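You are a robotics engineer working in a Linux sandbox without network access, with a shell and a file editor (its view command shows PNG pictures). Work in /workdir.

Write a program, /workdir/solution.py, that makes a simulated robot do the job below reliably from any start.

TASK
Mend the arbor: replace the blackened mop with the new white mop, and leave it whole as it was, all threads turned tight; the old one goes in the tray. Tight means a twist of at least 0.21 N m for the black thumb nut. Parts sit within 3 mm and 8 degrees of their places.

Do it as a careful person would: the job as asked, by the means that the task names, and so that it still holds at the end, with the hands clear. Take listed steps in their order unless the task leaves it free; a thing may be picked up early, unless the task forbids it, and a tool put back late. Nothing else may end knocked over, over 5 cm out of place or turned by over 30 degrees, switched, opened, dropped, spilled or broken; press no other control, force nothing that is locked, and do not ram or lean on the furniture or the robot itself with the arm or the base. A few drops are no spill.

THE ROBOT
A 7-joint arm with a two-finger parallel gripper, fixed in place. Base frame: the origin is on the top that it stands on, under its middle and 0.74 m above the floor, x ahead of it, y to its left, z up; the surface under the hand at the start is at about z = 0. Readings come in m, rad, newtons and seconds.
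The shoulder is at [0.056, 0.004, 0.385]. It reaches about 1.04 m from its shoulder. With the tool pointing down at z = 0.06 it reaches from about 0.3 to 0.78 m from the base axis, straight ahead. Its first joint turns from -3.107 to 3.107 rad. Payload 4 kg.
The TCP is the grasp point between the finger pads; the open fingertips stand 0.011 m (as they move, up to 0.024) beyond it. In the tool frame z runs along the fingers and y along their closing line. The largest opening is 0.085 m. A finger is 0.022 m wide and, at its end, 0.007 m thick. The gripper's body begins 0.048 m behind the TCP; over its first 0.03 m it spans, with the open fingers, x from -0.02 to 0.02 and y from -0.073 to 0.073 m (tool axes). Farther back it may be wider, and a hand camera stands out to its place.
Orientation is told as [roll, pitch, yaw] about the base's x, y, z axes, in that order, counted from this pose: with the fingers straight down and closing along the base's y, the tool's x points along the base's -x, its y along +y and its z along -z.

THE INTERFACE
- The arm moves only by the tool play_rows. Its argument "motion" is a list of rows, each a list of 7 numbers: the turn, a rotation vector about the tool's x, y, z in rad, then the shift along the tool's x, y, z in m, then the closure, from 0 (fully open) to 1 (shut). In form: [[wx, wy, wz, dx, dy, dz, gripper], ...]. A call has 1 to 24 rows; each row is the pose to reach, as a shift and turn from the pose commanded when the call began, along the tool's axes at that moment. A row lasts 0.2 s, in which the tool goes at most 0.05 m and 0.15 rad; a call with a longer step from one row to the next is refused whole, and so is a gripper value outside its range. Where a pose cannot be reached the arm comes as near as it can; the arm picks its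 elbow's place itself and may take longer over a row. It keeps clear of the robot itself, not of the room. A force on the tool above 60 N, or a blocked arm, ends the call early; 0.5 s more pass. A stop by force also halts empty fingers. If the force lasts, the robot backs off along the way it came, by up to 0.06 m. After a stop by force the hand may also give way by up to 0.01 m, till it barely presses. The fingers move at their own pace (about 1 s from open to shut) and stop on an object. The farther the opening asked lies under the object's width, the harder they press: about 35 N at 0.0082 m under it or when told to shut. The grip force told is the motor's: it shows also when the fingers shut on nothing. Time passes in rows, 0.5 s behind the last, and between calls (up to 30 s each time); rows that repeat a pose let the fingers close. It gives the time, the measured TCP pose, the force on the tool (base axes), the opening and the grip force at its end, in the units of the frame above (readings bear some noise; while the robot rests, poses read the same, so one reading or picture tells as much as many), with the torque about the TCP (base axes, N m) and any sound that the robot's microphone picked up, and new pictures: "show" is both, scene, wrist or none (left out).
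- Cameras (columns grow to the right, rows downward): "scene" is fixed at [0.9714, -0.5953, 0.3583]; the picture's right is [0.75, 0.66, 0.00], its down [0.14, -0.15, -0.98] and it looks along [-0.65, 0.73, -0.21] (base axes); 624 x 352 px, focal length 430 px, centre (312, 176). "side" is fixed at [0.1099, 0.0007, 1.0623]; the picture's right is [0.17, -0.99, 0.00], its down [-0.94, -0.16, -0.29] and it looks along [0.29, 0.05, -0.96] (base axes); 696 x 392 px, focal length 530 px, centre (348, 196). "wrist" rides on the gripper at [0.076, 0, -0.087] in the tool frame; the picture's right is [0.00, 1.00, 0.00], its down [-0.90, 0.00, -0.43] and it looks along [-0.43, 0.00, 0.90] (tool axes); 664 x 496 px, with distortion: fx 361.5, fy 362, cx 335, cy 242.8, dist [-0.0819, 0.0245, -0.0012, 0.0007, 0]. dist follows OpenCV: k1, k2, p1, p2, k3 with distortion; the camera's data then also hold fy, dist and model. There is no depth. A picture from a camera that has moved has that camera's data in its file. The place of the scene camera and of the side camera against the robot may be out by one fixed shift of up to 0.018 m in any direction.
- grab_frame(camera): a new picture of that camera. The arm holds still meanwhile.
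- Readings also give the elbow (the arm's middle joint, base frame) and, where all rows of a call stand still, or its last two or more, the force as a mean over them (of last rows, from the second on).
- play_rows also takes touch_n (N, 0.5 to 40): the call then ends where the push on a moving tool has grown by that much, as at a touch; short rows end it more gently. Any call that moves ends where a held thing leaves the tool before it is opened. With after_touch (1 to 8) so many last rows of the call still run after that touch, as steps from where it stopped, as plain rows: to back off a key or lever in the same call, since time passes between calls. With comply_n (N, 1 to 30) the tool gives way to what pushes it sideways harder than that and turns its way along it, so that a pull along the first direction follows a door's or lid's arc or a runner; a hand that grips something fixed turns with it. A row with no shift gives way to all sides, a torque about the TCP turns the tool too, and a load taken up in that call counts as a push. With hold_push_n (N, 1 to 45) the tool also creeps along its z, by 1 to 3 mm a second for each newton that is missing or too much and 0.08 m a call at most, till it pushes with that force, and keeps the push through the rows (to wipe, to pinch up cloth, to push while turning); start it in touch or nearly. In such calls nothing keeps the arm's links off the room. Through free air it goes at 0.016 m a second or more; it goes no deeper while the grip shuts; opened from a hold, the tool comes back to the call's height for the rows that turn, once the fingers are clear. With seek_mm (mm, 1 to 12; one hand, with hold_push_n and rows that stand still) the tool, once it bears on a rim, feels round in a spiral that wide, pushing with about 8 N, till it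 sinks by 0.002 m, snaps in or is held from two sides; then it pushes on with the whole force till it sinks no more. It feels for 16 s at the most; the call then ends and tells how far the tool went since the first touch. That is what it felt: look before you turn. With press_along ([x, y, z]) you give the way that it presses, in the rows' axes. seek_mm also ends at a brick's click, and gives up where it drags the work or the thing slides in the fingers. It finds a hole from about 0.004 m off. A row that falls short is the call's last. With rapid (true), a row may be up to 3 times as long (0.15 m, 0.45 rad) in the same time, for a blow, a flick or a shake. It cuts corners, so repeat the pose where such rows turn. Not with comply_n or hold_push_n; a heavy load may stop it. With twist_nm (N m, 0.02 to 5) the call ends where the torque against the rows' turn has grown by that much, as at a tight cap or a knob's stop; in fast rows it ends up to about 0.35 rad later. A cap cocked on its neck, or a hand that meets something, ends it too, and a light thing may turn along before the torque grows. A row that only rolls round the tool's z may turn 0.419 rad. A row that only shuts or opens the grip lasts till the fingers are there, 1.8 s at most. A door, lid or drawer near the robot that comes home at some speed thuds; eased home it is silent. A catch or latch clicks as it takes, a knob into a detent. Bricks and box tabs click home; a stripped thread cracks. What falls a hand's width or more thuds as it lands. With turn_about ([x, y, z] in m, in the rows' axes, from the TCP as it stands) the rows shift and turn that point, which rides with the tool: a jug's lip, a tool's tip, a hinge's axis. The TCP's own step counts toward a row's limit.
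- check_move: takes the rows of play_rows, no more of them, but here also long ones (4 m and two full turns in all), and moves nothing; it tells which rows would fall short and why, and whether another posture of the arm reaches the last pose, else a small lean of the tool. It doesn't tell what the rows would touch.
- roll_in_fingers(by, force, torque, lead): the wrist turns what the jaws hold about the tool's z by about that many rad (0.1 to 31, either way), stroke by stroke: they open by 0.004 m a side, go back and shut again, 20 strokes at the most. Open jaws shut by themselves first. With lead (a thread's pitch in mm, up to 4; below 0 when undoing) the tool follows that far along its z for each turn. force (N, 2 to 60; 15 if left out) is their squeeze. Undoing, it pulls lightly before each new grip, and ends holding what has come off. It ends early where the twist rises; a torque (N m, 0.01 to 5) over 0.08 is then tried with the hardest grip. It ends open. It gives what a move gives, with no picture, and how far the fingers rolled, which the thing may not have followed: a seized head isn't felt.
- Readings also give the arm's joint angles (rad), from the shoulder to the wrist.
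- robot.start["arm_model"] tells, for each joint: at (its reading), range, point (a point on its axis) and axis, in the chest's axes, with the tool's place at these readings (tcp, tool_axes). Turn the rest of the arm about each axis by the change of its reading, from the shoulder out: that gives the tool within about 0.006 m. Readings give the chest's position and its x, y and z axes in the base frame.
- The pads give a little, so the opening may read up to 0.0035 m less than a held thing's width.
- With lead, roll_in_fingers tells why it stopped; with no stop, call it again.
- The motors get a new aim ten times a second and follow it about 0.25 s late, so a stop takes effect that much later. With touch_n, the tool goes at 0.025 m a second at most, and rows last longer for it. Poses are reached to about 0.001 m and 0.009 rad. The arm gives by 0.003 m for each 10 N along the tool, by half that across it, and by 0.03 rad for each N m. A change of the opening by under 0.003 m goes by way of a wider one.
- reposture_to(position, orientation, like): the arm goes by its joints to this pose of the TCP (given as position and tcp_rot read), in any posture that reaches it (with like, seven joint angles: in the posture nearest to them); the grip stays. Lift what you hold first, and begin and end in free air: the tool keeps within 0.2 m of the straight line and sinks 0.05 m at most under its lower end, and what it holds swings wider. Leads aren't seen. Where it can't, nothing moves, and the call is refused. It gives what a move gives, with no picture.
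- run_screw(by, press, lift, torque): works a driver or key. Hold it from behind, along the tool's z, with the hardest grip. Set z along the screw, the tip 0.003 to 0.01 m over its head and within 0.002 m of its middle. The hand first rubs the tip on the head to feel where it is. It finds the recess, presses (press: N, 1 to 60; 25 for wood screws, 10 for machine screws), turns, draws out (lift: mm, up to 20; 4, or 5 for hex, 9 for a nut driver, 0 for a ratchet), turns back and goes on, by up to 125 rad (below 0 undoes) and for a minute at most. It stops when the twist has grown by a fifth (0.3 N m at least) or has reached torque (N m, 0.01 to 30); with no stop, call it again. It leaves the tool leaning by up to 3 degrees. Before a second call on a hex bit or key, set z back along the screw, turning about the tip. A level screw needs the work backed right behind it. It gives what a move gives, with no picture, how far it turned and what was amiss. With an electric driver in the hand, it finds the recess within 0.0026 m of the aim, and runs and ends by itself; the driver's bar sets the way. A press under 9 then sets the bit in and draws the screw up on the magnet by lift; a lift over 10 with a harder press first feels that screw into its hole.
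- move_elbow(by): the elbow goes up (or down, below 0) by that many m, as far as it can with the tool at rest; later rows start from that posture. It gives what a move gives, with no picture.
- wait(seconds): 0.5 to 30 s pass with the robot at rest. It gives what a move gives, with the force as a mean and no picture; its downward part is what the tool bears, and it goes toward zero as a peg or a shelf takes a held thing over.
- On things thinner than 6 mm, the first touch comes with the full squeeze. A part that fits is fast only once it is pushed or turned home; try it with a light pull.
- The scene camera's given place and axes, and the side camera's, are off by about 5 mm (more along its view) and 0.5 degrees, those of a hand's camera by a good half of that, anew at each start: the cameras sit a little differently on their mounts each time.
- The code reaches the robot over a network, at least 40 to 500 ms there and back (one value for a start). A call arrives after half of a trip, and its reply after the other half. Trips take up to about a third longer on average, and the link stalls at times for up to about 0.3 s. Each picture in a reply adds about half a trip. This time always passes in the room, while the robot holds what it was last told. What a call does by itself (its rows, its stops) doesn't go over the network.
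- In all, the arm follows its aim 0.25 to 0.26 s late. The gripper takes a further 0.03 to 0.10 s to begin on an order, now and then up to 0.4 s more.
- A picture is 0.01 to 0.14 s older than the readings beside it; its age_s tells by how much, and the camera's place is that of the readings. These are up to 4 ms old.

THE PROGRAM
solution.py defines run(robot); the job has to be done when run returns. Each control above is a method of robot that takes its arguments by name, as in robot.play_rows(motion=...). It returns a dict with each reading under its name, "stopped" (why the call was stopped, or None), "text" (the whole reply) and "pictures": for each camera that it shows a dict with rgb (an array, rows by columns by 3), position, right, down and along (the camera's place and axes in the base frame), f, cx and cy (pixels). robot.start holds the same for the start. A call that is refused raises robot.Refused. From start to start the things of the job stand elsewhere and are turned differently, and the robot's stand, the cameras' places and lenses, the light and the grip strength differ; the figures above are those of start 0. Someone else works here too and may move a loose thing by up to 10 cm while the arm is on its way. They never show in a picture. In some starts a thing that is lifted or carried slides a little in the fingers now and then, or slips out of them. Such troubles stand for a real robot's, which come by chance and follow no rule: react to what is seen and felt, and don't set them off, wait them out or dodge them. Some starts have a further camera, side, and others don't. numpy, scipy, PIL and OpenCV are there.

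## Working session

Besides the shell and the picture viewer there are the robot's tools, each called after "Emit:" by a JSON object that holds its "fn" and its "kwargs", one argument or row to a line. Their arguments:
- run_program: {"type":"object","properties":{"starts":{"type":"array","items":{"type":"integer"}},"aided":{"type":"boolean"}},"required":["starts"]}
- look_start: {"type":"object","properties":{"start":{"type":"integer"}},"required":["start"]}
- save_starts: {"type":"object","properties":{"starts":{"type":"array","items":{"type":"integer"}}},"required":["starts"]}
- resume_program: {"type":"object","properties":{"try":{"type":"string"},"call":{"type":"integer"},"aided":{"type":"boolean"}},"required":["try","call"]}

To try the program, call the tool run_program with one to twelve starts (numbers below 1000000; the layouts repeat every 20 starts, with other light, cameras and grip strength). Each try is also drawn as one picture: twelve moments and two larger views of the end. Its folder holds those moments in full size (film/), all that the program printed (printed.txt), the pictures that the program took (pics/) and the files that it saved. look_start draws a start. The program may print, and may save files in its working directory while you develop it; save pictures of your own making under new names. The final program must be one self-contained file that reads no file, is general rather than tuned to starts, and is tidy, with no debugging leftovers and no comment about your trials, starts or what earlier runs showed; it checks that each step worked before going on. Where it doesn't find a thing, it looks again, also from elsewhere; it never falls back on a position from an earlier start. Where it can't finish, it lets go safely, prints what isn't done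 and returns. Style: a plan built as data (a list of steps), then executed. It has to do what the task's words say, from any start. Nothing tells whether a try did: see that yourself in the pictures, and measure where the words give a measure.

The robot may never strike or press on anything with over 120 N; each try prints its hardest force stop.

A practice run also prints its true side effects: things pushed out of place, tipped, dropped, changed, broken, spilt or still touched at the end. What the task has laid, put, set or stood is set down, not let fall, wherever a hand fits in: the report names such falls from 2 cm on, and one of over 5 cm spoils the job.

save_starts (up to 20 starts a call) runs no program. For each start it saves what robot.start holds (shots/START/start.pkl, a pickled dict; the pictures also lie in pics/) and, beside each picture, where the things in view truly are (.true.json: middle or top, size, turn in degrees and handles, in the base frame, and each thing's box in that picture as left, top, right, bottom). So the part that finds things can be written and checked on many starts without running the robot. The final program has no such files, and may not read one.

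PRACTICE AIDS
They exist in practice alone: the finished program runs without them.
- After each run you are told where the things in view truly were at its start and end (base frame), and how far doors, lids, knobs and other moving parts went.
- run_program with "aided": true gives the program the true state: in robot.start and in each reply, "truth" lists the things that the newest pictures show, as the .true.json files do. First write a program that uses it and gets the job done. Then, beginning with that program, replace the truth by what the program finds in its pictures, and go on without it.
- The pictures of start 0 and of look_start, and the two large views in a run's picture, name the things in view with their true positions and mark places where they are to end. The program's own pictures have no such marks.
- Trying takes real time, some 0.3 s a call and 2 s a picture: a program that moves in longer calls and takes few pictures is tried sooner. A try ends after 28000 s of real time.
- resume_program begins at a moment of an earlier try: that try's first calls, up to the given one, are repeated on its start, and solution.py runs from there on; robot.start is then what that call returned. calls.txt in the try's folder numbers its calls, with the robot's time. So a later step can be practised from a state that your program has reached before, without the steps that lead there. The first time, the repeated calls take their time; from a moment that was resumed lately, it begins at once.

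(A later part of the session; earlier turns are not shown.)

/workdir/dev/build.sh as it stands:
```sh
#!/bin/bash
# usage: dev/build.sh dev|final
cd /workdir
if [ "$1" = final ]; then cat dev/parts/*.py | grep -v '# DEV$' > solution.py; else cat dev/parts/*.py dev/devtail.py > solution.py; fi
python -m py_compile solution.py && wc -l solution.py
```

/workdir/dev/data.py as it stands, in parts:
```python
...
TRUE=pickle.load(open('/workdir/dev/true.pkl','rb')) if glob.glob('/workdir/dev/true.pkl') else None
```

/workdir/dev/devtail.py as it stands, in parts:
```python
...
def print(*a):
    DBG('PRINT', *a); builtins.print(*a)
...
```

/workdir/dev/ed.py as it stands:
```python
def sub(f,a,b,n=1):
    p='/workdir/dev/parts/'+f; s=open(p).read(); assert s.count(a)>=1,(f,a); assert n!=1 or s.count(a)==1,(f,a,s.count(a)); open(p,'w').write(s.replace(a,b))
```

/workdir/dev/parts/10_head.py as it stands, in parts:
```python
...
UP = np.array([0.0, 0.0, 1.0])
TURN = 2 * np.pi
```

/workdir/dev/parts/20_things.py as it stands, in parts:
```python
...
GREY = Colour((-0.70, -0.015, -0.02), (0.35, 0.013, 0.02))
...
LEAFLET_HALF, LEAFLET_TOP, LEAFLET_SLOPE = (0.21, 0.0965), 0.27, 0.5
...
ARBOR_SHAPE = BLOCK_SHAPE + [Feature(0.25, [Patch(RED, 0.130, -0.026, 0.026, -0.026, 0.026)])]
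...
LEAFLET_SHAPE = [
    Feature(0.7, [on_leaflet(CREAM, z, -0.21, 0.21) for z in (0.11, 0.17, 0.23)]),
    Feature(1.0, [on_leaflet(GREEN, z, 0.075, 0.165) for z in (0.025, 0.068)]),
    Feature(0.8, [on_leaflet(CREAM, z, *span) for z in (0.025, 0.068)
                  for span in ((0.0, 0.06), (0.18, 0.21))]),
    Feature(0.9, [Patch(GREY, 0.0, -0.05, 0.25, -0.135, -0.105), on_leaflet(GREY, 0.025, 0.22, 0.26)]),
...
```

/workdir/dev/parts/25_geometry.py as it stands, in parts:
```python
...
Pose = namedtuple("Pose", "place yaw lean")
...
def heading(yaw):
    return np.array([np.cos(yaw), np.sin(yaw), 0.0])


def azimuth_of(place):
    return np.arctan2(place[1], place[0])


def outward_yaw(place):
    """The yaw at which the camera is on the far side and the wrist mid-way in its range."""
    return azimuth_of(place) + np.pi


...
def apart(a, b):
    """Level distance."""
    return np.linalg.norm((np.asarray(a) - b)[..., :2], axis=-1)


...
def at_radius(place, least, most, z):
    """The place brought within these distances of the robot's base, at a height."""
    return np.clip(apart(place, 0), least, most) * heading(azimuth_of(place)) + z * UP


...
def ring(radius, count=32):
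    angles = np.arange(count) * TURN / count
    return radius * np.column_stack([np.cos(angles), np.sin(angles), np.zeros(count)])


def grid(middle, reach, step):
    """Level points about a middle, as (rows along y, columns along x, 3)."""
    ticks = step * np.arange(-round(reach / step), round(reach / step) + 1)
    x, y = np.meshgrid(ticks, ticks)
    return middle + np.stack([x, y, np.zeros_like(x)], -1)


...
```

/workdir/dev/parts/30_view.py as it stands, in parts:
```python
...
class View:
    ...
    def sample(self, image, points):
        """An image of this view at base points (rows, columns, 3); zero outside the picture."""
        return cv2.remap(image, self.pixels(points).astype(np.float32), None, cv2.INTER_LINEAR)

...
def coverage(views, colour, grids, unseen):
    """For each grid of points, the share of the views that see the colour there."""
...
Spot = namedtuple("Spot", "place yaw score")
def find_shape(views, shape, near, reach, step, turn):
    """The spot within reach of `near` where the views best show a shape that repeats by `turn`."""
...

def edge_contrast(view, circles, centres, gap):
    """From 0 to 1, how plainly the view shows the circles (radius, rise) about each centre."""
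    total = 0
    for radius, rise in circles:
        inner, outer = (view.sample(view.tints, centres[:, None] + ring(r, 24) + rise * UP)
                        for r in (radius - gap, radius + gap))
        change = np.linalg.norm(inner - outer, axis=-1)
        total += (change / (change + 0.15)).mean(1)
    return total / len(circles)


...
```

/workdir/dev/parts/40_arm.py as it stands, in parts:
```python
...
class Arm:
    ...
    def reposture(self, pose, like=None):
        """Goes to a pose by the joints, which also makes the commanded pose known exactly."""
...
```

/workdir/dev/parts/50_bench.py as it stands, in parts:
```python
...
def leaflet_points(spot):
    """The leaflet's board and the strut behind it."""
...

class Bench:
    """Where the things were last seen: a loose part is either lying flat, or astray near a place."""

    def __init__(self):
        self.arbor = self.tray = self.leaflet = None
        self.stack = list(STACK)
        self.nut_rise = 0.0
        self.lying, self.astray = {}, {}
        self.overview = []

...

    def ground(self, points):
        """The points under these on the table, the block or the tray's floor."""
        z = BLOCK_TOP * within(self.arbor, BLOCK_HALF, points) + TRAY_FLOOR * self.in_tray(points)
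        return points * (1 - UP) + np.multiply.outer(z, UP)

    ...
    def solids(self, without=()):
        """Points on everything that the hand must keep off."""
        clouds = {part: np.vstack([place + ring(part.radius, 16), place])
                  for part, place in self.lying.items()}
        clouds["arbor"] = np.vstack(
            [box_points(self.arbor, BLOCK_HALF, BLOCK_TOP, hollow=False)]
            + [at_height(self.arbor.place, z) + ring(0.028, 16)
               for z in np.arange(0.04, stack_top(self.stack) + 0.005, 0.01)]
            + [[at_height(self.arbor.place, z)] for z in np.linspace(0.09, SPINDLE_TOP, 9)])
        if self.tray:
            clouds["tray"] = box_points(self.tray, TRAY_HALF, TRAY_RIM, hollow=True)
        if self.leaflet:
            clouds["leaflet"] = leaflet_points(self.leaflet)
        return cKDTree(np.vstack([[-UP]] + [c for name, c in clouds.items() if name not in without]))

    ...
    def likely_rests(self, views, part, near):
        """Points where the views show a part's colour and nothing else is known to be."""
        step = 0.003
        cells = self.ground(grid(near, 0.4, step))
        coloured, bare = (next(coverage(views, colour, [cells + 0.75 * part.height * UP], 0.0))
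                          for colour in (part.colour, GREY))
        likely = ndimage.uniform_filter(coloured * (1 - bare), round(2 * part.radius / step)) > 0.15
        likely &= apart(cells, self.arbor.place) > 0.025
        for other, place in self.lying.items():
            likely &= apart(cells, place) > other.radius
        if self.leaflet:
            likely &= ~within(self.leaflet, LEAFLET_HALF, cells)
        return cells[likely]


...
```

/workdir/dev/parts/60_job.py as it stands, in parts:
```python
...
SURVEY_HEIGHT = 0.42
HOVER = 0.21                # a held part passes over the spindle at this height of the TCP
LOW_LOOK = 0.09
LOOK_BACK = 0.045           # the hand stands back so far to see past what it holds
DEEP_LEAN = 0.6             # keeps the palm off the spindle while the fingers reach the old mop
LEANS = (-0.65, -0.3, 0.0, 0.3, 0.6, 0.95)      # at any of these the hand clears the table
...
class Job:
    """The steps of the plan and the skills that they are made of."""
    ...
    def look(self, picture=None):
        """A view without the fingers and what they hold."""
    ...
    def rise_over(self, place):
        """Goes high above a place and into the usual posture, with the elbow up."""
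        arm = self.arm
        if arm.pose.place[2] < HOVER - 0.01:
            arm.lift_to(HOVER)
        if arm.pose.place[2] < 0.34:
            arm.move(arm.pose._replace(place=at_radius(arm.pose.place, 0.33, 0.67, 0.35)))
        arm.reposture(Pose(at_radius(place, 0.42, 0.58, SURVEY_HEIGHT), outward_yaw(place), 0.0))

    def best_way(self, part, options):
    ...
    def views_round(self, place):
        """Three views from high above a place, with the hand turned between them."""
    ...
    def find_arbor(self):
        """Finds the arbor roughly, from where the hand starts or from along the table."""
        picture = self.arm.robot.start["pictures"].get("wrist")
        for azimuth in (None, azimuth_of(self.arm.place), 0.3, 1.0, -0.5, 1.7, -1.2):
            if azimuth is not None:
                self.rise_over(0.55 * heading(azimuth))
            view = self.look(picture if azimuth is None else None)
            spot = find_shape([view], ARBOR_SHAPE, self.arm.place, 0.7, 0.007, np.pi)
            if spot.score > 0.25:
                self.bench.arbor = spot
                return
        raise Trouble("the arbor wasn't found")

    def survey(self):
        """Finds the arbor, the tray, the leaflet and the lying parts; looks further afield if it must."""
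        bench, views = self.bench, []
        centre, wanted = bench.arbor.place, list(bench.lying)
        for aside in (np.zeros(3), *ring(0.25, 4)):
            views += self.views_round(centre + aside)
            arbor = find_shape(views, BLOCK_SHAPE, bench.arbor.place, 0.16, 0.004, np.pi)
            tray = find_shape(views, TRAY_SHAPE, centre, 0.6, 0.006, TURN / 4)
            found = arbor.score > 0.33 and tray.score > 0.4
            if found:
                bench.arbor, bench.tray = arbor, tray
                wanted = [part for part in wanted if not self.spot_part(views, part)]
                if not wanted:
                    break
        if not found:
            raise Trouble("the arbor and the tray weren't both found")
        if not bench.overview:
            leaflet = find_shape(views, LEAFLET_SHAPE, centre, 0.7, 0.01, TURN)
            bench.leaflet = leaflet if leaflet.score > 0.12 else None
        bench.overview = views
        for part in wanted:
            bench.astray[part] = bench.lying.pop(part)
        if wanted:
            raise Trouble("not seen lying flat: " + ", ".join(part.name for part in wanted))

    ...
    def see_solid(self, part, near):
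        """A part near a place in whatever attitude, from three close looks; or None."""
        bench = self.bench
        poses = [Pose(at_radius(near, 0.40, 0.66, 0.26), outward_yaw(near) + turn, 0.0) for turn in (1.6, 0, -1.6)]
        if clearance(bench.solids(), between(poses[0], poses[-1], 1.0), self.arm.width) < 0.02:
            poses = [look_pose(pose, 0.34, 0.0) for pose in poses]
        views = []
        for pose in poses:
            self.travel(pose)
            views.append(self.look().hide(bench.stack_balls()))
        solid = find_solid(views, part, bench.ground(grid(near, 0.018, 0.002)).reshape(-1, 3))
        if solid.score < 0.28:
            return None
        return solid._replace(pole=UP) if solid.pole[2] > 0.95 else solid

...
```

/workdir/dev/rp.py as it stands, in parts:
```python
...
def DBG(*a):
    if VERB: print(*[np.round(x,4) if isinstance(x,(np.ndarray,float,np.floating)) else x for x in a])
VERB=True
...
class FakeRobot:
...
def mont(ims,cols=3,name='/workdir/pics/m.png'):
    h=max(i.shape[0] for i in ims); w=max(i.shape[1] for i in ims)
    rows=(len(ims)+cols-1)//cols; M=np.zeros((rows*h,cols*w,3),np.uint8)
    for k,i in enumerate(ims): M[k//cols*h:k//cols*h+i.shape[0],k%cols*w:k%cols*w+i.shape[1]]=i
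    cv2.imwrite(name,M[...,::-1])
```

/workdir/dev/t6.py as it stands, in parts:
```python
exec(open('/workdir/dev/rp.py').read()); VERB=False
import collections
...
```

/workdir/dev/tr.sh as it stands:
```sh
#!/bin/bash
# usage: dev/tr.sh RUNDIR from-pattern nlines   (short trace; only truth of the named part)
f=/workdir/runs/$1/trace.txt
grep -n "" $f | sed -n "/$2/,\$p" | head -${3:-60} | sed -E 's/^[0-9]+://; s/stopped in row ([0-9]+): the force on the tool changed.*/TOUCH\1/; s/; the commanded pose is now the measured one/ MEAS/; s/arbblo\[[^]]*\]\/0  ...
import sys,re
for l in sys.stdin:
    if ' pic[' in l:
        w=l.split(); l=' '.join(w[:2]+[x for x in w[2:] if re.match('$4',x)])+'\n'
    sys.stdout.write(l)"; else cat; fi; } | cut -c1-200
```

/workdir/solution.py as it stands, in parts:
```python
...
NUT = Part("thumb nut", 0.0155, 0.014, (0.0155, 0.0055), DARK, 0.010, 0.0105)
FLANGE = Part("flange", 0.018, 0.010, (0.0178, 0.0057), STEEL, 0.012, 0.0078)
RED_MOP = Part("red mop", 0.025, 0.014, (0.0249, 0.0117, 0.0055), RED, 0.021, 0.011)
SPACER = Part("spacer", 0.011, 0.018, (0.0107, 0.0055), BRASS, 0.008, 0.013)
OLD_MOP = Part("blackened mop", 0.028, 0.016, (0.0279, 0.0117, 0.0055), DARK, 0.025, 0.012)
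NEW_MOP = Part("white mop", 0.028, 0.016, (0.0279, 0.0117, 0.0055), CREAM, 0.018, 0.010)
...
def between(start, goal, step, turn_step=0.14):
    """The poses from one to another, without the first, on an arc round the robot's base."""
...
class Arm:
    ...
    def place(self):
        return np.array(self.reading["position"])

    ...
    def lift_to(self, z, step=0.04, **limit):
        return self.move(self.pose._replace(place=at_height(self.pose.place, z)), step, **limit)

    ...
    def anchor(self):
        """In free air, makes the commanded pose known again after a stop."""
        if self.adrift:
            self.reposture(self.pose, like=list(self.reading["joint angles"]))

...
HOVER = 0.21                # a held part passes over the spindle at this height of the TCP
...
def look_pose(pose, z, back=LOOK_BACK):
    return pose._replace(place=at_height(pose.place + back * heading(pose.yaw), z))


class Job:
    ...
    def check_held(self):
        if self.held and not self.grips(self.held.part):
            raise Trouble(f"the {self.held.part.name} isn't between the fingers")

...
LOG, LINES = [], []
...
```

View /workdir/pics/m.png

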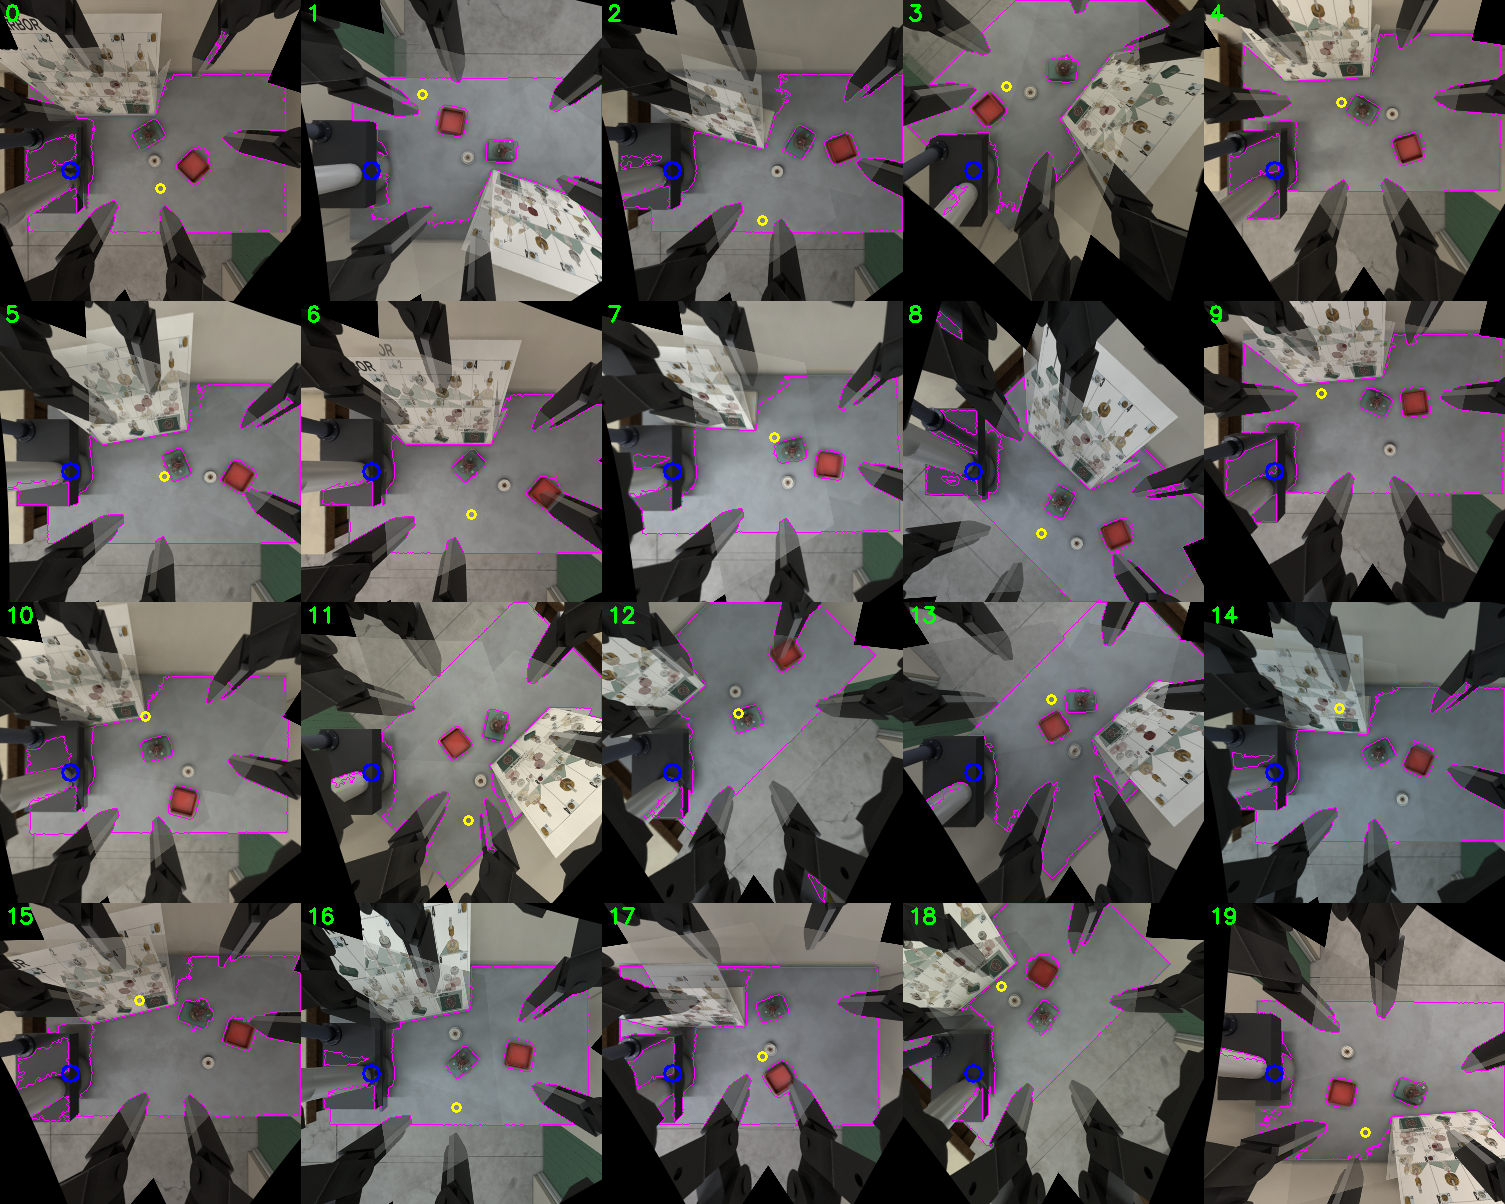

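```bash
cd /workdir && cat > /tmp/e4.py <<'E'
exec(open('/workdir/dev/ed.py').read())
sub('30_view.py','''def edge_contrast(''','''def find_wall(views, leaflet):
    """A spot at the foot of the wall, which runs along the table's side behind the leaflet."""
    cells = grid(leaflet.place, 0.8, 0.01)
    bare = ndimage.binary_opening(next(coverage(views, GREY, [cells], 0.0)) > 0.55, iterations=2)
    patches = ndimage.label(bare)[0]
    table = cells[patches == np.bincount(patches[bare]).argmax()] - leaflet.place
    skew = np.radians(cv2.minAreaRect(np.float32(table[:, :2]))[2]) - leaflet.yaw
    yaw = leaflet.yaw + (skew + TURN / 8) % (TURN / 4) - TURN / 8
    back = heading(yaw + TURN / 4)
    return Spot(leaflet.place + max((table @ back).max(), LEAFLET_HALF[1]) * back, yaw, leaflet.score)


def edge_contrast(''')
sub('50_bench.py','''class Bench:''','''def wall_points(spot):
    return np.array([spot.place + x * heading(spot.yaw) + z * UP
                     for x in np.linspace(-0.75, 0.75, 51) for z in np.linspace(0, 0.6, 21)])


class Bench:''')
sub('50_bench.py','self.arbor = self.tray = self.leaflet = None','self.arbor = self.tray = self.leaflet = self.wall = None')
sub('50_bench.py','''            clouds["leaflet"] = leaflet_points(self.leaflet)
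''','''            clouds["leaflet"] = np.vstack([leaflet_points(self.leaflet), wall_points(self.wall)])
''')
sub('50_bench.py','''    def ground(self, points):''','''    def off_wall(self, points, gap):
        """The points, moved out from the wall where they are nearer to it than the gap."""
        if not self.wall:
            return points
        back = heading(self.wall.yaw + TURN / 4)
        return points - np.multiply.outer(np.maximum((points - self.wall.place) @ back + gap, 0), back)

    def ground(self, points):''')
sub('50_bench.py','''        likely &= apart(cells, self.arbor.place) > 0.025
''','''        likely &= (apart(cells, self.arbor.place) > 0.025) & (apart(cells, self.off_wall(cells, 0.03)) == 0)
''')
sub('60_job.py','''        arm.reposture(Pose(at_radius(place, 0.42, 0.58, SURVEY_HEIGHT), outward_yaw(place), 0.0))
''','''        place = self.bench.off_wall(at_radius(place, 0.42, 0.58, SURVEY_HEIGHT), WALL_GAP)
        arm.reposture(Pose(place, outward_yaw(place), 0.0))
''')
sub('60_job.py','''LOW_LOOK = 0.09
''','''LOW_LOOK = 0.09
WALL_GAP = 0.18             # so far from the wall, the hand can turn round
''')
sub('60_job.py','''        """Finds the arbor roughly, from where the hand starts or from along the table."""
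        picture = self.arm.robot.start["pictures"].get("wrist")
        for azimuth in (None, azimuth_of(self.arm.place), 0.3, 1.0, -0.5, 1.7, -1.2):
            if azimuth is not None:
                self.rise_over(0.55 * heading(azimuth))
            view = self.look(picture if azimuth is None else None)
            spot = find_shape([view], ARBOR_SHAPE, self.arm.place, 0.7, 0.007, np.pi)
''','''        """Finds the arbor roughly, from where the hand starts or else from places ahead of the robot."""
        for azimuth in (None, 0.0, 0.5, -0.3):
            views = [self.look()] if azimuth is None else self.views_round(0.4 * heading(azimuth))
            spot = find_shape(views, ARBOR_SHAPE, self.arm.place, 0.7, 0.007, np.pi)
''')
sub('60_job.py','''        for aside in (np.zeros(3), *ring(0.25, 4)):
            views += self.views_round(centre + aside)
''','''        for aside in (np.zeros(3), *-ring(0.2, 4)):
            views += self.views_round(centre + aside)
            if not bench.overview:
                leaflet = find_shape(views, LEAFLET_SHAPE, centre, 0.7, 0.01, TURN)
                if leaflet.score > 0.12:
                    bench.leaflet, bench.wall = leaflet, find_wall(views, leaflet)
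                    DBG('wall', bench.wall.place, bench.wall.yaw)  # DEV
''')
sub('60_job.py','''        if not bench.overview:
            leaflet = find_shape(views, LEAFLET_SHAPE, centre, 0.7, 0.01, TURN)
            bench.leaflet = leaflet if leaflet.score > 0.12 else None
        bench.overview = views
''','''        bench.overview = views
''')
sub('60_job.py','''        poses = [Pose(at_radius(near, 0.40, 0.66, 0.26), outward_yaw(near) + turn, 0.0) for turn in (1.6, 0, -1.6)]
''','''        over = bench.off_wall(at_radius(near, 0.40, 0.66, 0.26), WALL_GAP)
        poses = [Pose(over, outward_yaw(over) + turn, 0.0) for turn in (1.6, 0.0, -1.6)]
''')
E
python /tmp/e4.py; cat > /tmp/w.py <<'E'
exec(open('/workdir/dev/rp.py').read()); VERB=False
from data import load as dload, TRUE
ims=[]
for i in range(20):
    d=dload(i)
    views=[]
    for k in ('s0','s1','s2'):
        j=Job(FakeRobot(d[k][1])); views.append(j.look(d[k][0]))
    j=Job(FakeRobot(d['start'][1])); sp=find_shape([j.look(d['start'][0])],ARBOR_SHAPE,j.arm.place,.7,.007,np.pi)
    arb=np.array([*TRUE[i]['arbor'][:2],0])
    lf=find_shape(views, LEAFLET_SHAPE, arb, 0.7, 0.01, TURN); w=find_wall(views,lf)
    print(i,'arbor %.2f %.3f'%(sp.score,apart(sp.place,arb)),'leaf %.2f'%lf.score,'wall yaw %.0f'%np.degrees(w.yaw),'gap arbor %.2f'%((w.place-arb)@heading(w.yaw+TURN/4)))
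    cells=grid(np.array([0.4,0.1,0]),0.75,0.005)
    rgb=np.zeros(cells.shape); n=np.zeros(cells.shape[:2])
    for v,k in zip(views,('s0','s1','s2')):
        s=v.sample(v.open,cells); rgb+=v.sample(d[k][0]['rgb'],cells)*s[...,None]; n+=s
    im=(rgb/np.maximum(n,1)[...,None]).astype(np.uint8).copy()
    px=lambda p:(int((p[0]-.4+.75)/.005),int((p[1]-.1+.75)/.005))
    cv2.line(im,px(w.place-heading(w.yaw)*.75),px(w.place+heading(w.yaw)*.75),(255,0,255),1)
    im=im[::-1].copy(); cv2.putText(im,str(i),(5,20),0,.7,(0,255,0),2); ims.append(im)
mont(ims,5)
E
python /tmp/w.py
```

```text
0 arbor 0.68 0.007 leaf 0.57 wall yaw 0 gap arbor 0.30
1 arbor 0.04 0.519 leaf 0.59 wall yaw 181 gap arbor 0.35
2 arbor 0.70 0.017 leaf 0.33 wall yaw 360 gap arbor 0.34
3 arbor 0.67 0.021 leaf 0.64 wall yaw 225 gap arbor 0.37
4 arbor 0.52 0.012 leaf 0.55 wall yaw 0 gap arbor 0.39
5 arbor 0.62 0.005 leaf 0.65 wall yaw 0 gap arbor 0.40
6 arbor 0.63 0.002 leaf 0.55 wall yaw 0 gap arbor 0.36
7 arbor 0.52 0.007 leaf 0.27 wall yaw 360 gap arbor 0.37
8 arbor 0.57 0.011 leaf 0.70 wall yaw 315 gap arbor 0.49
9 arbor 0.64 0.004 leaf 0.57 wall yaw 0 gap arbor 0.34
10 arbor 0.65 0.013 leaf 0.50 wall yaw 0 gap arbor 0.36
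11 arbor 0.21 0.049 leaf 0.55 wall yaw 225 gap arbor 0.40
12 arbor 0.50 0.009 leaf 0.35 wall yaw 45 gap arbor 0.54
13 arbor 0.58 0.010 leaf 0.56 wall yaw 226 gap arbor 0.50
14 arbor 0.71 0.022 leaf 0.39 wall yaw 360 gap arbor 0.33
15 arbor 0.64 0.013 leaf 0.64 wall yaw 0 gap arbor 0.30
16 arbor 0.59 0.008 leaf 0.60 wall yaw 0 gap arbor 0.48
17 arbor 0.61 0.015 leaf 0.24 wall yaw 0 gap arbor 0.21
18 arbor 0.72 0.006 leaf 0.52 wall yaw 45 gap arbor 0.52
19 arbor 0.27 0.013 leaf 0.50 wall yaw 180 gap arbor 0.34
```

View /workdir/pics/m.png

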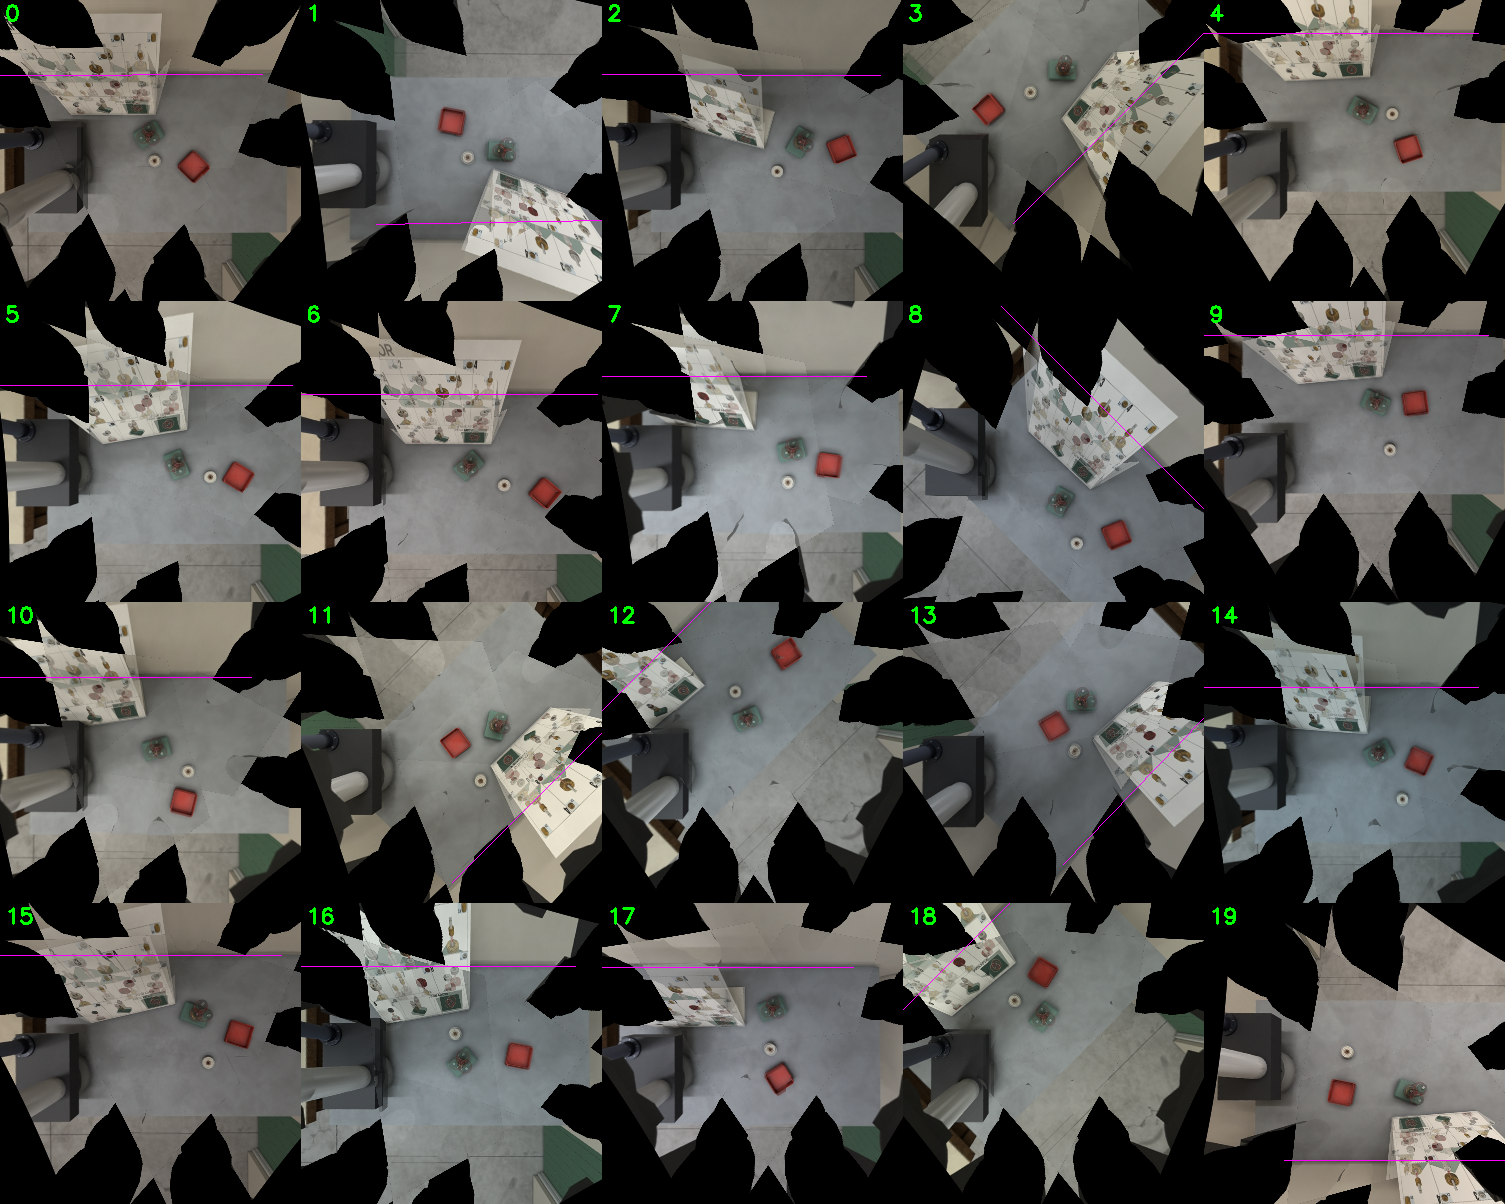

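```bash
cd /workdir && dev/build.sh dev
```

```text
1426 solution.py
```

Emit:
{"fn": "run_program", "kwargs": {
  "starts": [41,42,43,48,51,57],
  "aided": true
}}

```text
start 41: the program ran to its end; ended at 621 s after 347 calls; force stops 0; side effects: none; picture: runs/021_start41/film.png
truly, at the start (base frame, m): arbor block middle [0.646, 0.097, 0.083], turned 177.0 degrees; yellow sisal mop middle [0.646, 0.097, 0.062], turned 177.0 degrees; brass spacer middle [0.646, 0.097, 0.078], turned 177.0 degrees; white mop middle [0.487, 0.064, 0.008], turned -157.0 degrees; brass spacer middle [0.646, 0.097, 0.112], turned 177.0 degrees; red felt mop middle [0.646, 0.097, 0.128], turned 177.0 degrees; steel flange middle [0.646, 0.097, 0.14], turned 177.0 degrees; black thumb nut middle [0.646, 0.097, 0.152], turned 177.0 degrees; blackened mop middle [0.646, 0.097, 0.095], turned 177.0 degrees; scrap top [0.413, 0.236, 0.004], turned 170.0 degrees
truly, at the end (base frame, m): arbor block middle [0.646, 0.097, 0.083], turned 177.0 degrees; yellow sisal mop middle [0.646, 0.097, 0.062], turned 176.0 degrees; brass spacer middle [0.646, 0.097, 0.078], turned 176.0 degrees; white mop middle [0.645, 0.098, 0.095], turned -160.0 degrees; brass spacer middle [0.645, 0.097, 0.112], turned 175.0 degrees; red felt mop middle [0.645, 0.098, 0.128], turned 170.0 degrees; steel flange middle [0.645, 0.097, 0.14], turned 173.0 degrees; black thumb nut middle [0.646, 0.097, 0.152], turned -158.0 degrees; blackened mop middle [0.417, 0.231, 0.012], turned -162.0 degrees; scrap top [0.413, 0.236, 0.004], turned 170.0 degrees
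put the white mop on: the white mop has slid in the fingers
Done: the white mop is on, the nut is tight and the blackened mop is in the tray.
real 785 s

start 42: the program ran to its end; ended at 562 s after 309 calls; force stops 0; side effects: none; picture: runs/021_start42/film.png
truly, at the start (base frame, m): arbor block middle [0.633, 0.14, 0.083], turned 60.0 degrees; yellow sisal mop middle [0.633, 0.14, 0.062], turned 60.0 degrees; white mop middle [0.525, 0.0, 0.008], turned 116.0 degrees; brass spacer middle [0.633, 0.14, 0.112], turned 60.0 degrees; red felt mop middle [0.633, 0.14, 0.128], turned 60.0 degrees; steel flange middle [0.633, 0.14, 0.14], turned 60.0 degrees; black thumb nut middle [0.633, 0.14, 0.152], turned 60.0 degrees; blackened mop middle [0.633, 0.14, 0.095], turned 60.0 degrees; scrap top [0.834, 0.108, 0.004], turned 22.0 degrees
truly, at the end (base frame, m): arbor block middle [0.634, 0.14, 0.083], turned 60.0 degrees; yellow sisal mop middle [0.634, 0.14, 0.062], turned 60.0 degrees; white mop middle [0.634, 0.14, 0.095], turned 126.0 degrees; brass spacer middle [0.633, 0.14, 0.112], turned 57.0 degrees; red felt mop middle [0.634, 0.14, 0.128], turned 57.0 degrees; steel flange middle [0.633, 0.14, 0.14], turned 56.0 degrees; black thumb nut middle [0.634, 0.14, 0.152], turned 87.0 degrees; blackened mop middle [0.838, 0.106, 0.012], turned 73.0 degrees; scrap top [0.835, 0.108, 0.004], turned 22.0 degrees
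Done: the white mop is on, the nut is tight and the blackened mop is in the tray.
real 704 s

start 43: the program ran to its end; ended at 552 s after 313 calls; force stops 0; side effects: none; picture: runs/021_start43/film.png
truly, at the start (base frame, m): arbor block middle [0.441, 0.499, 0.083], turned 178.0 degrees; steel flange middle [0.441, 0.499, 0.05], turned 178.0 degrees; yellow sisal mop middle [0.441, 0.499, 0.062], turned 178.0 degrees; brass spacer middle [0.441, 0.499, 0.078], turned 178.0 degrees; white mop middle [0.288, 0.392, 0.008], turned 122.0 degrees; brass spacer middle [0.441, 0.499, 0.112], turned 178.0 degrees; red felt mop middle [0.441, 0.499, 0.128], turned 178.0 degrees; steel flange middle [0.441, 0.499, 0.14], turned 178.0 degrees; black thumb nut middle [0.441, 0.499, 0.152], turned 178.0 degrees; blackened mop middle [0.441, 0.499, 0.095], turned 178.0 degrees; scrap top [0.084, 0.31, 0.004], turned -139.0 degrees; tray middle [0.084, 0.31, 0.013], turned -139.0 degrees
truly, at the end (base frame, m): arbor block middle [0.441, 0.499, 0.083], turned 178.0 degrees; steel flange middle [0.441, 0.499, 0.05], turned 177.0 degrees; yellow sisal mop middle [0.441, 0.499, 0.062], turned 177.0 degrees; brass spacer middle [0.441, 0.499, 0.078], turned 177.0 degrees; white mop middle [0.441, 0.499, 0.095], turned 116.0 degrees; brass spacer middle [0.44, 0.499, 0.112], turned 176.0 degrees; red felt mop middle [0.441, 0.499, 0.128], turned 176.0 degrees; steel flange middle [0.441, 0.499, 0.14], turned 175.0 degrees; black thumb nut middle [0.441, 0.499, 0.152], turned -152.0 degrees; blackened mop middle [0.088, 0.309, 0.012], turned -157.0 degrees; scrap top [0.084, 0.31, 0.004], turned -139.0 degrees
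Done: the white mop is on, the nut is tight and the blackened mop is in the tray.
real 712 s

start 48: the program ran to its end; ended at 544 s after 319 calls; force stops 0; side effects: none; picture: runs/021_start48/film.png
truly, at the start (base frame, m): arbor block middle [0.434, -0.152, 0.083], turned -119.0 degrees; steel flange middle [0.434, -0.152, 0.05], turned -119.0 degrees; yellow sisal mop middle [0.434, -0.152, 0.062], turned -119.0 degrees; brass spacer middle [0.434, -0.152, 0.078], turned -119.0 degrees; white mop middle [0.514, -0.352, 0.008], turned 36.0 degrees; brass spacer middle [0.434, -0.152, 0.112], turned -119.0 degrees; red felt mop middle [0.434, -0.152, 0.128], turned -119.0 degrees; steel flange middle [0.434, -0.152, 0.14], turned -119.0 degrees; black thumb nut middle [0.434, -0.152, 0.152], turned -119.0 degrees; blackened mop middle [0.434, -0.152, 0.095], turned -119.0 degrees; scrap top [0.704, -0.31, 0.004], turned -68.0 degrees; tray middle [0.704, -0.31, 0.013], turned -68.0 degrees
truly, at the end (base frame, m): arbor block middle [0.434, -0.152, 0.083], turned -119.0 degrees; steel flange middle [0.434, -0.152, 0.05], turned -120.0 degrees; yellow sisal mop middle [0.434, -0.152, 0.062], turned -120.0 degrees; brass spacer middle [0.434, -0.152, 0.078], turned -120.0 degrees; white mop middle [0.434, -0.151, 0.095], turned 51.0 degrees; brass spacer middle [0.434, -0.151, 0.112], turned -123.0 degrees; red felt mop middle [0.435, -0.152, 0.128], turned -124.0 degrees; steel flange middle [0.434, -0.151, 0.14], turned -130.0 degrees; black thumb nut middle [0.434, -0.152, 0.152], turned -96.0 degrees; blackened mop middle [0.709, -0.316, 0.012], turned -124.0 degrees; scrap top [0.704, -0.311, 0.004], turned -68.0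 degrees; arbor leaflet middle [0.495, 0.124, 0.133], turned -43.0 degrees
Done: the white mop is on, the nut is tight and the blackened mop is in the tray.
real 716 s

start 51: the program ran to its end; ended at 594 s after 325 calls; force stops 0; side effects: none; picture: runs/021_start51/film.png
truly, at the start (base frame, m): arbor block middle [0.618, 0.233, 0.083], turned -103.0 degrees; steel flange middle [0.618, 0.233, 0.05], turned -103.0 degrees; yellow sisal mop middle [0.618, 0.233, 0.062], turned -103.0 degrees; brass spacer middle [0.618, 0.233, 0.078], turned -103.0 degrees; white mop middle [0.547, -0.037, 0.008], turned 25.0 degrees; brass spacer middle [0.618, 0.233, 0.112], turned -103.0 degrees; red felt mop middle [0.618, 0.233, 0.128], turned -103.0 degrees; steel flange middle [0.618, 0.233, 0.14], turned -103.0 degrees; black thumb nut middle [0.618, 0.233, 0.152], turned -103.0 degrees; blackened mop middle [0.618, 0.233, 0.095], turned -103.0 degrees; scrap top [0.424, 0.15, 0.004], turned 37.0 degrees; tray middle [0.424, 0.15, 0.013], turned 37.0 degrees; arbor leaflet middle [0.813, 0.111, 0.133], turned -136.0 degrees
truly, at the end (base frame, m): arbor block middle [0.618, 0.233, 0.083], turned -103.0 degrees; steel flange middle [0.618, 0.233, 0.05], turned -103.0 degrees; yellow sisal mop middle [0.618, 0.233, 0.062], turned -103.0 degrees; brass spacer middle [0.618, 0.233, 0.078], turned -103.0 degrees; white mop middle [0.618, 0.233, 0.095], turned -20.0 degrees; brass spacer middle [0.618, 0.233, 0.112], turned -109.0 degrees; red felt mop middle [0.618, 0.232, 0.128], turned -103.0 degrees; steel flange middle [0.618, 0.233, 0.14], turned -103.0 degrees; black thumb nut middle [0.618, 0.233, 0.152], turned -74.0 degrees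; blackened mop middle [0.425, 0.145, 0.012], turned -104.0 degrees; scrap top [0.424, 0.15, 0.004], turned 37.0 degrees; tray middle [0.424, 0.15, 0.013], turned 37.0 degrees; arbor leaflet middle [0.813, 0.111, 0.133], turned -136.0 degrees
put the spacer back: the fingers didn't close on the spacer
Done: the white mop is on, the nut is tight and the blackened mop is in the tray.
real 711 s

start 57: the program ran to its end; ended at 502 s after 307 calls; force stops 0; side effects: none; picture: runs/021_start57/film.png
truly, at the start (base frame, m): arbor block middle [0.498, 0.321, 0.083], turned 21.0 degrees; yellow sisal mop middle [0.498, 0.321, 0.062], turned 21.0 degrees; white mop middle [0.491, 0.126, 0.008], turned 134.0 degrees; brass spacer middle [0.498, 0.321, 0.112], turned 21.0 degrees; red felt mop middle [0.498, 0.321, 0.128], turned 21.0 degrees; steel flange middle [0.498, 0.321, 0.14], turned 21.0 degrees; black thumb nut middle [0.498, 0.321, 0.152], turned 21.0 degrees; blackened mop middle [0.498, 0.321, 0.095], turned 21.0 degrees; scrap top [0.537, -0.017, 0.004], turned 32.0 degrees; arbor leaflet middle [0.151, 0.328, 0.133], turned 1.0 degrees
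truly, at the end (base frame, m): arbor block middle [0.498, 0.321, 0.083], turned 21.0 degrees; yellow sisal mop middle [0.498, 0.321, 0.062], turned 20.0 degrees; white mop middle [0.498, 0.321, 0.095], turned 151.0 degrees; brass spacer middle [0.498, 0.321, 0.112], turned 20.0 degrees; red felt mop middle [0.498, 0.321, 0.128], turned 17.0 degrees; steel flange middle [0.498, 0.321, 0.14], turned 0.0 degrees; black thumb nut middle [0.498, 0.321, 0.152], turned 48.0 degrees; blackened mop middle [0.543, -0.018, 0.012], turned -151.0 degrees; scrap top [0.537, -0.017, 0.004], turned 32.0 degrees
Done: the white mop is on, the nut is tight and the blackened mop is in the tray.
real 662 s
```

```bash
cd /workdir && python dev/stats.py 021; for s in 41 42 43 48 51 57; do echo $s $(grep '^way' runs/021_start$s/trace.txt | awk '{print $(NF-2)}' | sort -n | head -4) '|' $(grep '^tight' runs/021_start$s/trace.txt) '|' $(grep '^part' runs/021_start$s/trace.txt | awk '{q=$(NF-3)*$NF; if(q>0.33) print q}' | sort -n | head -3); done; grep '^hold' runs/021_start41/trace.txt; dev/tr.sh 021_start51 "STEP put the spacer back" 40 'bra'
```

```text
021_start41 Fmax (np.float64(4.8), 'tighten the nu') seeks [] M ['-0.15', '-0.17'] ['slide white mop [-0.1 -0.2  9.9]->[-0.4 -0.3 10.7]']
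021_start42 Fmax (np.float64(4.5), 'unscrew the nu') seeks [] M ['-0.10', '-0.03'] []
021_start43 Fmax (np.float64(6.6), 'unscrew the nu') seeks [] M ['-0.08', '0.03'] []
021_start48 Fmax (np.float64(10.0), 'put the white ') seeks ['white '] M ['0.02', '-0.08'] []
021_start51 Fmax (np.float64(4.2), 'unscrew the nu') seeks [] M ['-0.05', '-0.10'] []
021_start57 Fmax (np.float64(4.7), 'tighten the nu') seeks ['red mo'] M ['-0.13', '-0.10'] []
41 0.029 0.029 0.030 0.030 | tight 0.000 | 0.438048 0.451055 0.46016
42 0.030 0.030 0.030 0.030 | tight 0.000 | 0.471393 0.473155 0.483042
43 0.030 0.030 0.030 0.030 | tight 0.000 | 0.379095 0.435157 0.466335
48 0.029 0.030 0.030 0.030 | tight 0.000 | 0.479719 0.490074 0.496266
51 0.028 0.029 0.030 0.030 | tight 0.000 | 0.43776 0.467478 0.482088
57 0.030 0.030 0.030 0.030 | tight 0.000 | 0.448818 0.450051 0.4674
hold white mop [-0.06,-0.2,9.9] [-0.66,-0.32,11.54] [-0.36,-0.26,10.72]
hold white mop [-0.08,-0.1,9.84] [0.01,-0.46,10.27] [-0.03,-0.28,10.05]
hold spacer [0.99,-0.32,10.91] [0.79,-0.11,10.93] [0.89,-0.21,10.92]
hold red mop [1.49,-0.33,10.11] [1.62,-0.01,9.84] [1.56,-0.17,9.98]
hold flange [0.82,-0.27,14.69] [1.03,-0.23,14.66] [0.92,-0.25,14.67]
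hold thumb nut [0.3,-0.51,12.93] [0.32,-0.18,12.61] [0.31,-0.35,12.77]
STEP put the spacer back
way spacer 0.030 0.000 0.000
175 323.6 play n6 p[0.4304,0.3592,0.2095] y-2.45 q0.0,0.9,-0.1 F[-0.3, 0.6, 0.3] M0.02 w0.0402  
176 324.9 play n3 p[0.4316,0.3589,0.0901] y-2.45 q0.0,0.6,-0.1 F[0.3, 0.6, 0.5] M-0.01 w0.0402  
177 pic[251] braspa[0.454,0.378,0.009]/0
part spacer [0.4542,0.3778,0.018] 0.857 1.000 0.001 0.984
178 326.6 play n3 p[0.4541,0.3774,0.0898] y-2.45 q0.0,0.7,-0.1 F[0.2, -0.2, 0.9] M-0.02 w0.0402  
179 327.9 play{'touch_n': 8} n1 p[0.4547,0.3771,0.0786] y-2.45 q0.0,0.7,-0.1 F[0.1, 0.7, 1.0] M-0.03 w0.0402  
180 330.6 play{'touch_n': 8} n10 p[0.4541,0.3777,0.0284] y-2.45 q0.0,0.6,-0.1 F[0.3, 0.2, -0.5] M-0.03 w0.0402  
181 332.0 play n1 p[0.4541,0.3777,0.0285] y-2.44 q0.0,0.6,-0.1 F[0.4, -0.3, 0.1] M-0.01 w0.0099  
PRINT put the spacer back: the fingers didn't close on the spacer
182 333.2 wait{'seconds': 0.5} n0 p[0.4541,0.3777,0.0286] y-2.44 q0.0,0.6,-0.1 F[0.1, -0.3, -0.1] M-0.01 w0.0099  
183 334.4 play n1 p[0.4541,0.3777,0.0285] y-2.44 q0.0,0.6,-0.1 F[0.6, 0.6, -0.3] M0.03 w0.0162  
184 339.9 play{'touch_n': 25} n24 p[0.4539,0.3783,0.1459] y-2.44 q0.0,0.8,-0.1 F[0.0, 0.0, -0.3] M0.00 w0.0162  
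185 343.3 play{'touch_n': 25} n13 p[0.4543,0.3786,0.21] y-2.44 q0.0,1.0,-0.1 F[0.3, -0.8, -0.3] M-0.02 w0.0162  
186 345.6 play n4 p[0.4541,0.3776,0.3482] y-2.44 q0.0,1.3,-0.1 F[-1.0, -0.9, 0.2] M0.02 w0.0162  
187 348.2 repo n0 p[0.5423,0.2053,0.42] y-2.78 q0.0,1.5,-0.0 F[0.4, -0.7, 0.1] M-0.01 w0.0162  
188 349.9 play n1 p[0.5431,0.204,0.42] y-2.78 q0.0,1.5,-0.0 F[-0.3, -0.2, -0.2] M-0.02 w0.0162  
189 pic[265] braspa[0.406,0.434,0.009]/0
190 352.8 play n5 p[0.5426,0.2036,0.42] y1.50 q-0.6,1.6,-1.6 F[-0.3, -0.6, 0.4] M0.00 w0.0162  
191 pic[267] braspa[0.406,0.434,0.009]/0
192 357.2 play n10 p[0.5432,0.2038,0.4203] y-0.78 q0.7,1.7,1.5 F[0.5, 0.1, -1.0] M-0.01 w0.0162  
193 pic[269] braspa[0.406,0.434,0.009]/0
shape 2 [0.6184,0.233,0.] 1.396 0.585
shape 2 [0.4264,0.143,0.] 0.611 0.706
part thumb nut [0.5392,0.3574,0.014] 0.778 1.000 0.006 0.898
part thumb nut [0.5393,0.357,0.014] 0.774 1.000 -0.013 0.906
part thumb nut [0.5392,0.357,0.014] 0.744 1.000 0.014 0.844
part flange [0.4833,0.2925,0.01] 0.838 1.000 -0.015 1.000
part flange [0.4834,0.2919,0.01] 0.831 1.000 -0.011 0.992
part flange [0.4832,0.292,0.01] 0.837 1.000 -0.014 1.000
part red mop [0.5592,0.0932,0.014] 0.715 1.000 0.020 0.974
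part red mop [0.559,0.0927,0.014] 0.730 1.000 0.006 1.000
part red mop [0.5587,0.0927,0.014] 0.703 1.000 0.016 0.922
part spacer [0.407,0.4335,0.018] 0.830 0.950 -0.020 0.992
part spacer [0.4072,0.4325,0.018] 0.803 0.955 -0.038 0.945
part blackened mop [0.425,0.1442,0.016] 0.770 0.911 0.002 0.932
part blackened mop [0.4256,0.1443,0.016] 0.792 0.933 -0.003 0.922
part blackened mop [0.4255,0.1434,0.016] 0.777 0.884 -0.000 0.964
way spacer 0.030 0.000 0.000
```

```bash
cd /workdir && cat > dev/probe7.py <<'E'

# probe: let parts fall while they are carried, and let the program recover
NAMES = {NUT: 'black thumb nut', FLANGE: 'steel flange', RED_MOP: 'red felt mop', SPACER: 'brass spacer', OLD_MOP: 'blackened mop', NEW_MOP: 'white mop'}
TODROP = [NUT, NUT, FLANGE, RED_MOP, SPACER, SPACER, OLD_MOP, NEW_MOP]
_travel = Job.travel
def travel(job, goal):
    arm, bench, robot = job.arm, job.bench, job.arm.robot
    import inspect
    rescue = any(f.function == 'recover' for f in inspect.stack())
    if not (job.held and job.held.part in TODROP) or rescue: return _travel(job, goal)
    part = job.held.part; TODROP.remove(part)
    rng = np.random.default_rng(int(abs(bench.arbor.place[0]) * 1e6) + len(TODROP))
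    if arm.pose.place[2] < HOVER - .001: arm.lift_to(HOVER)
    arm.anchor()
    mid = between(arm.pose, look_pose(goal, HOVER, 0.0), 0.03)[:22]
    mid = mid + mid[-1:] * 2
    d = np.array([apart(p.place, bench.arbor.place) for p in mid])
    k = int(np.argmin(abs(d - rng.uniform(0.0, 0.09))))
    k = max(min(k - 1, len(mid) - 3), 0)
    rows = arm.rows(mid)
    for r in rows[k:]: r[6] = (0.0852 - 2 * part.radius - 0.008) / 0.0855
    n = min(len(mid), k + 4)
    robot.play_rows(motion=rows[:n]); arm.pose = mid[n - 1]
    arm.reading = robot.play_rows(motion=[[0, 0, 0, 0, 0, 0, rows[-1][6]]] * 4)
    arm.reading = robot.play_rows(motion=arm.rows([arm.pose]))
    DBG('INJECT', part.name)
    job.check_held()
Job.travel = travel
_retrieve = Job.retrieve
def retrieve(job, part):
    n = len(LOG)
    try: _retrieve(job, part); ok = 'ok'
    except Trouble as e: ok = 'FAIL'; raise
    finally:
        got = [t for e in LOG[n:] if e[0] == 'grab_frame' for t in e[2]['truth'] if t['name'] == NAMES[part]
               and not (apart(t['centre'], job.bench.arbor.place) < 0.006 and t['centre'][2] < 0.085)]
        f = lambda t: 'r%.2f a%.2f z%.3f t%d' % (apart(t['centre'], 0), apart(t['centre'], job.bench.arbor.place), t['centre'][2], t['tilt'])
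        DBG('RESCUE', part.name, ok, f(got[0]) + ' -> ' + f(got[-1]) if got else 'unseen')
Job.retrieve = retrieve
def print(*a): DBG('PRINT', *a)
E
dev/build.sh dev && cat dev/probe7.py >> solution.py
```

```text
1426 solution.py
```

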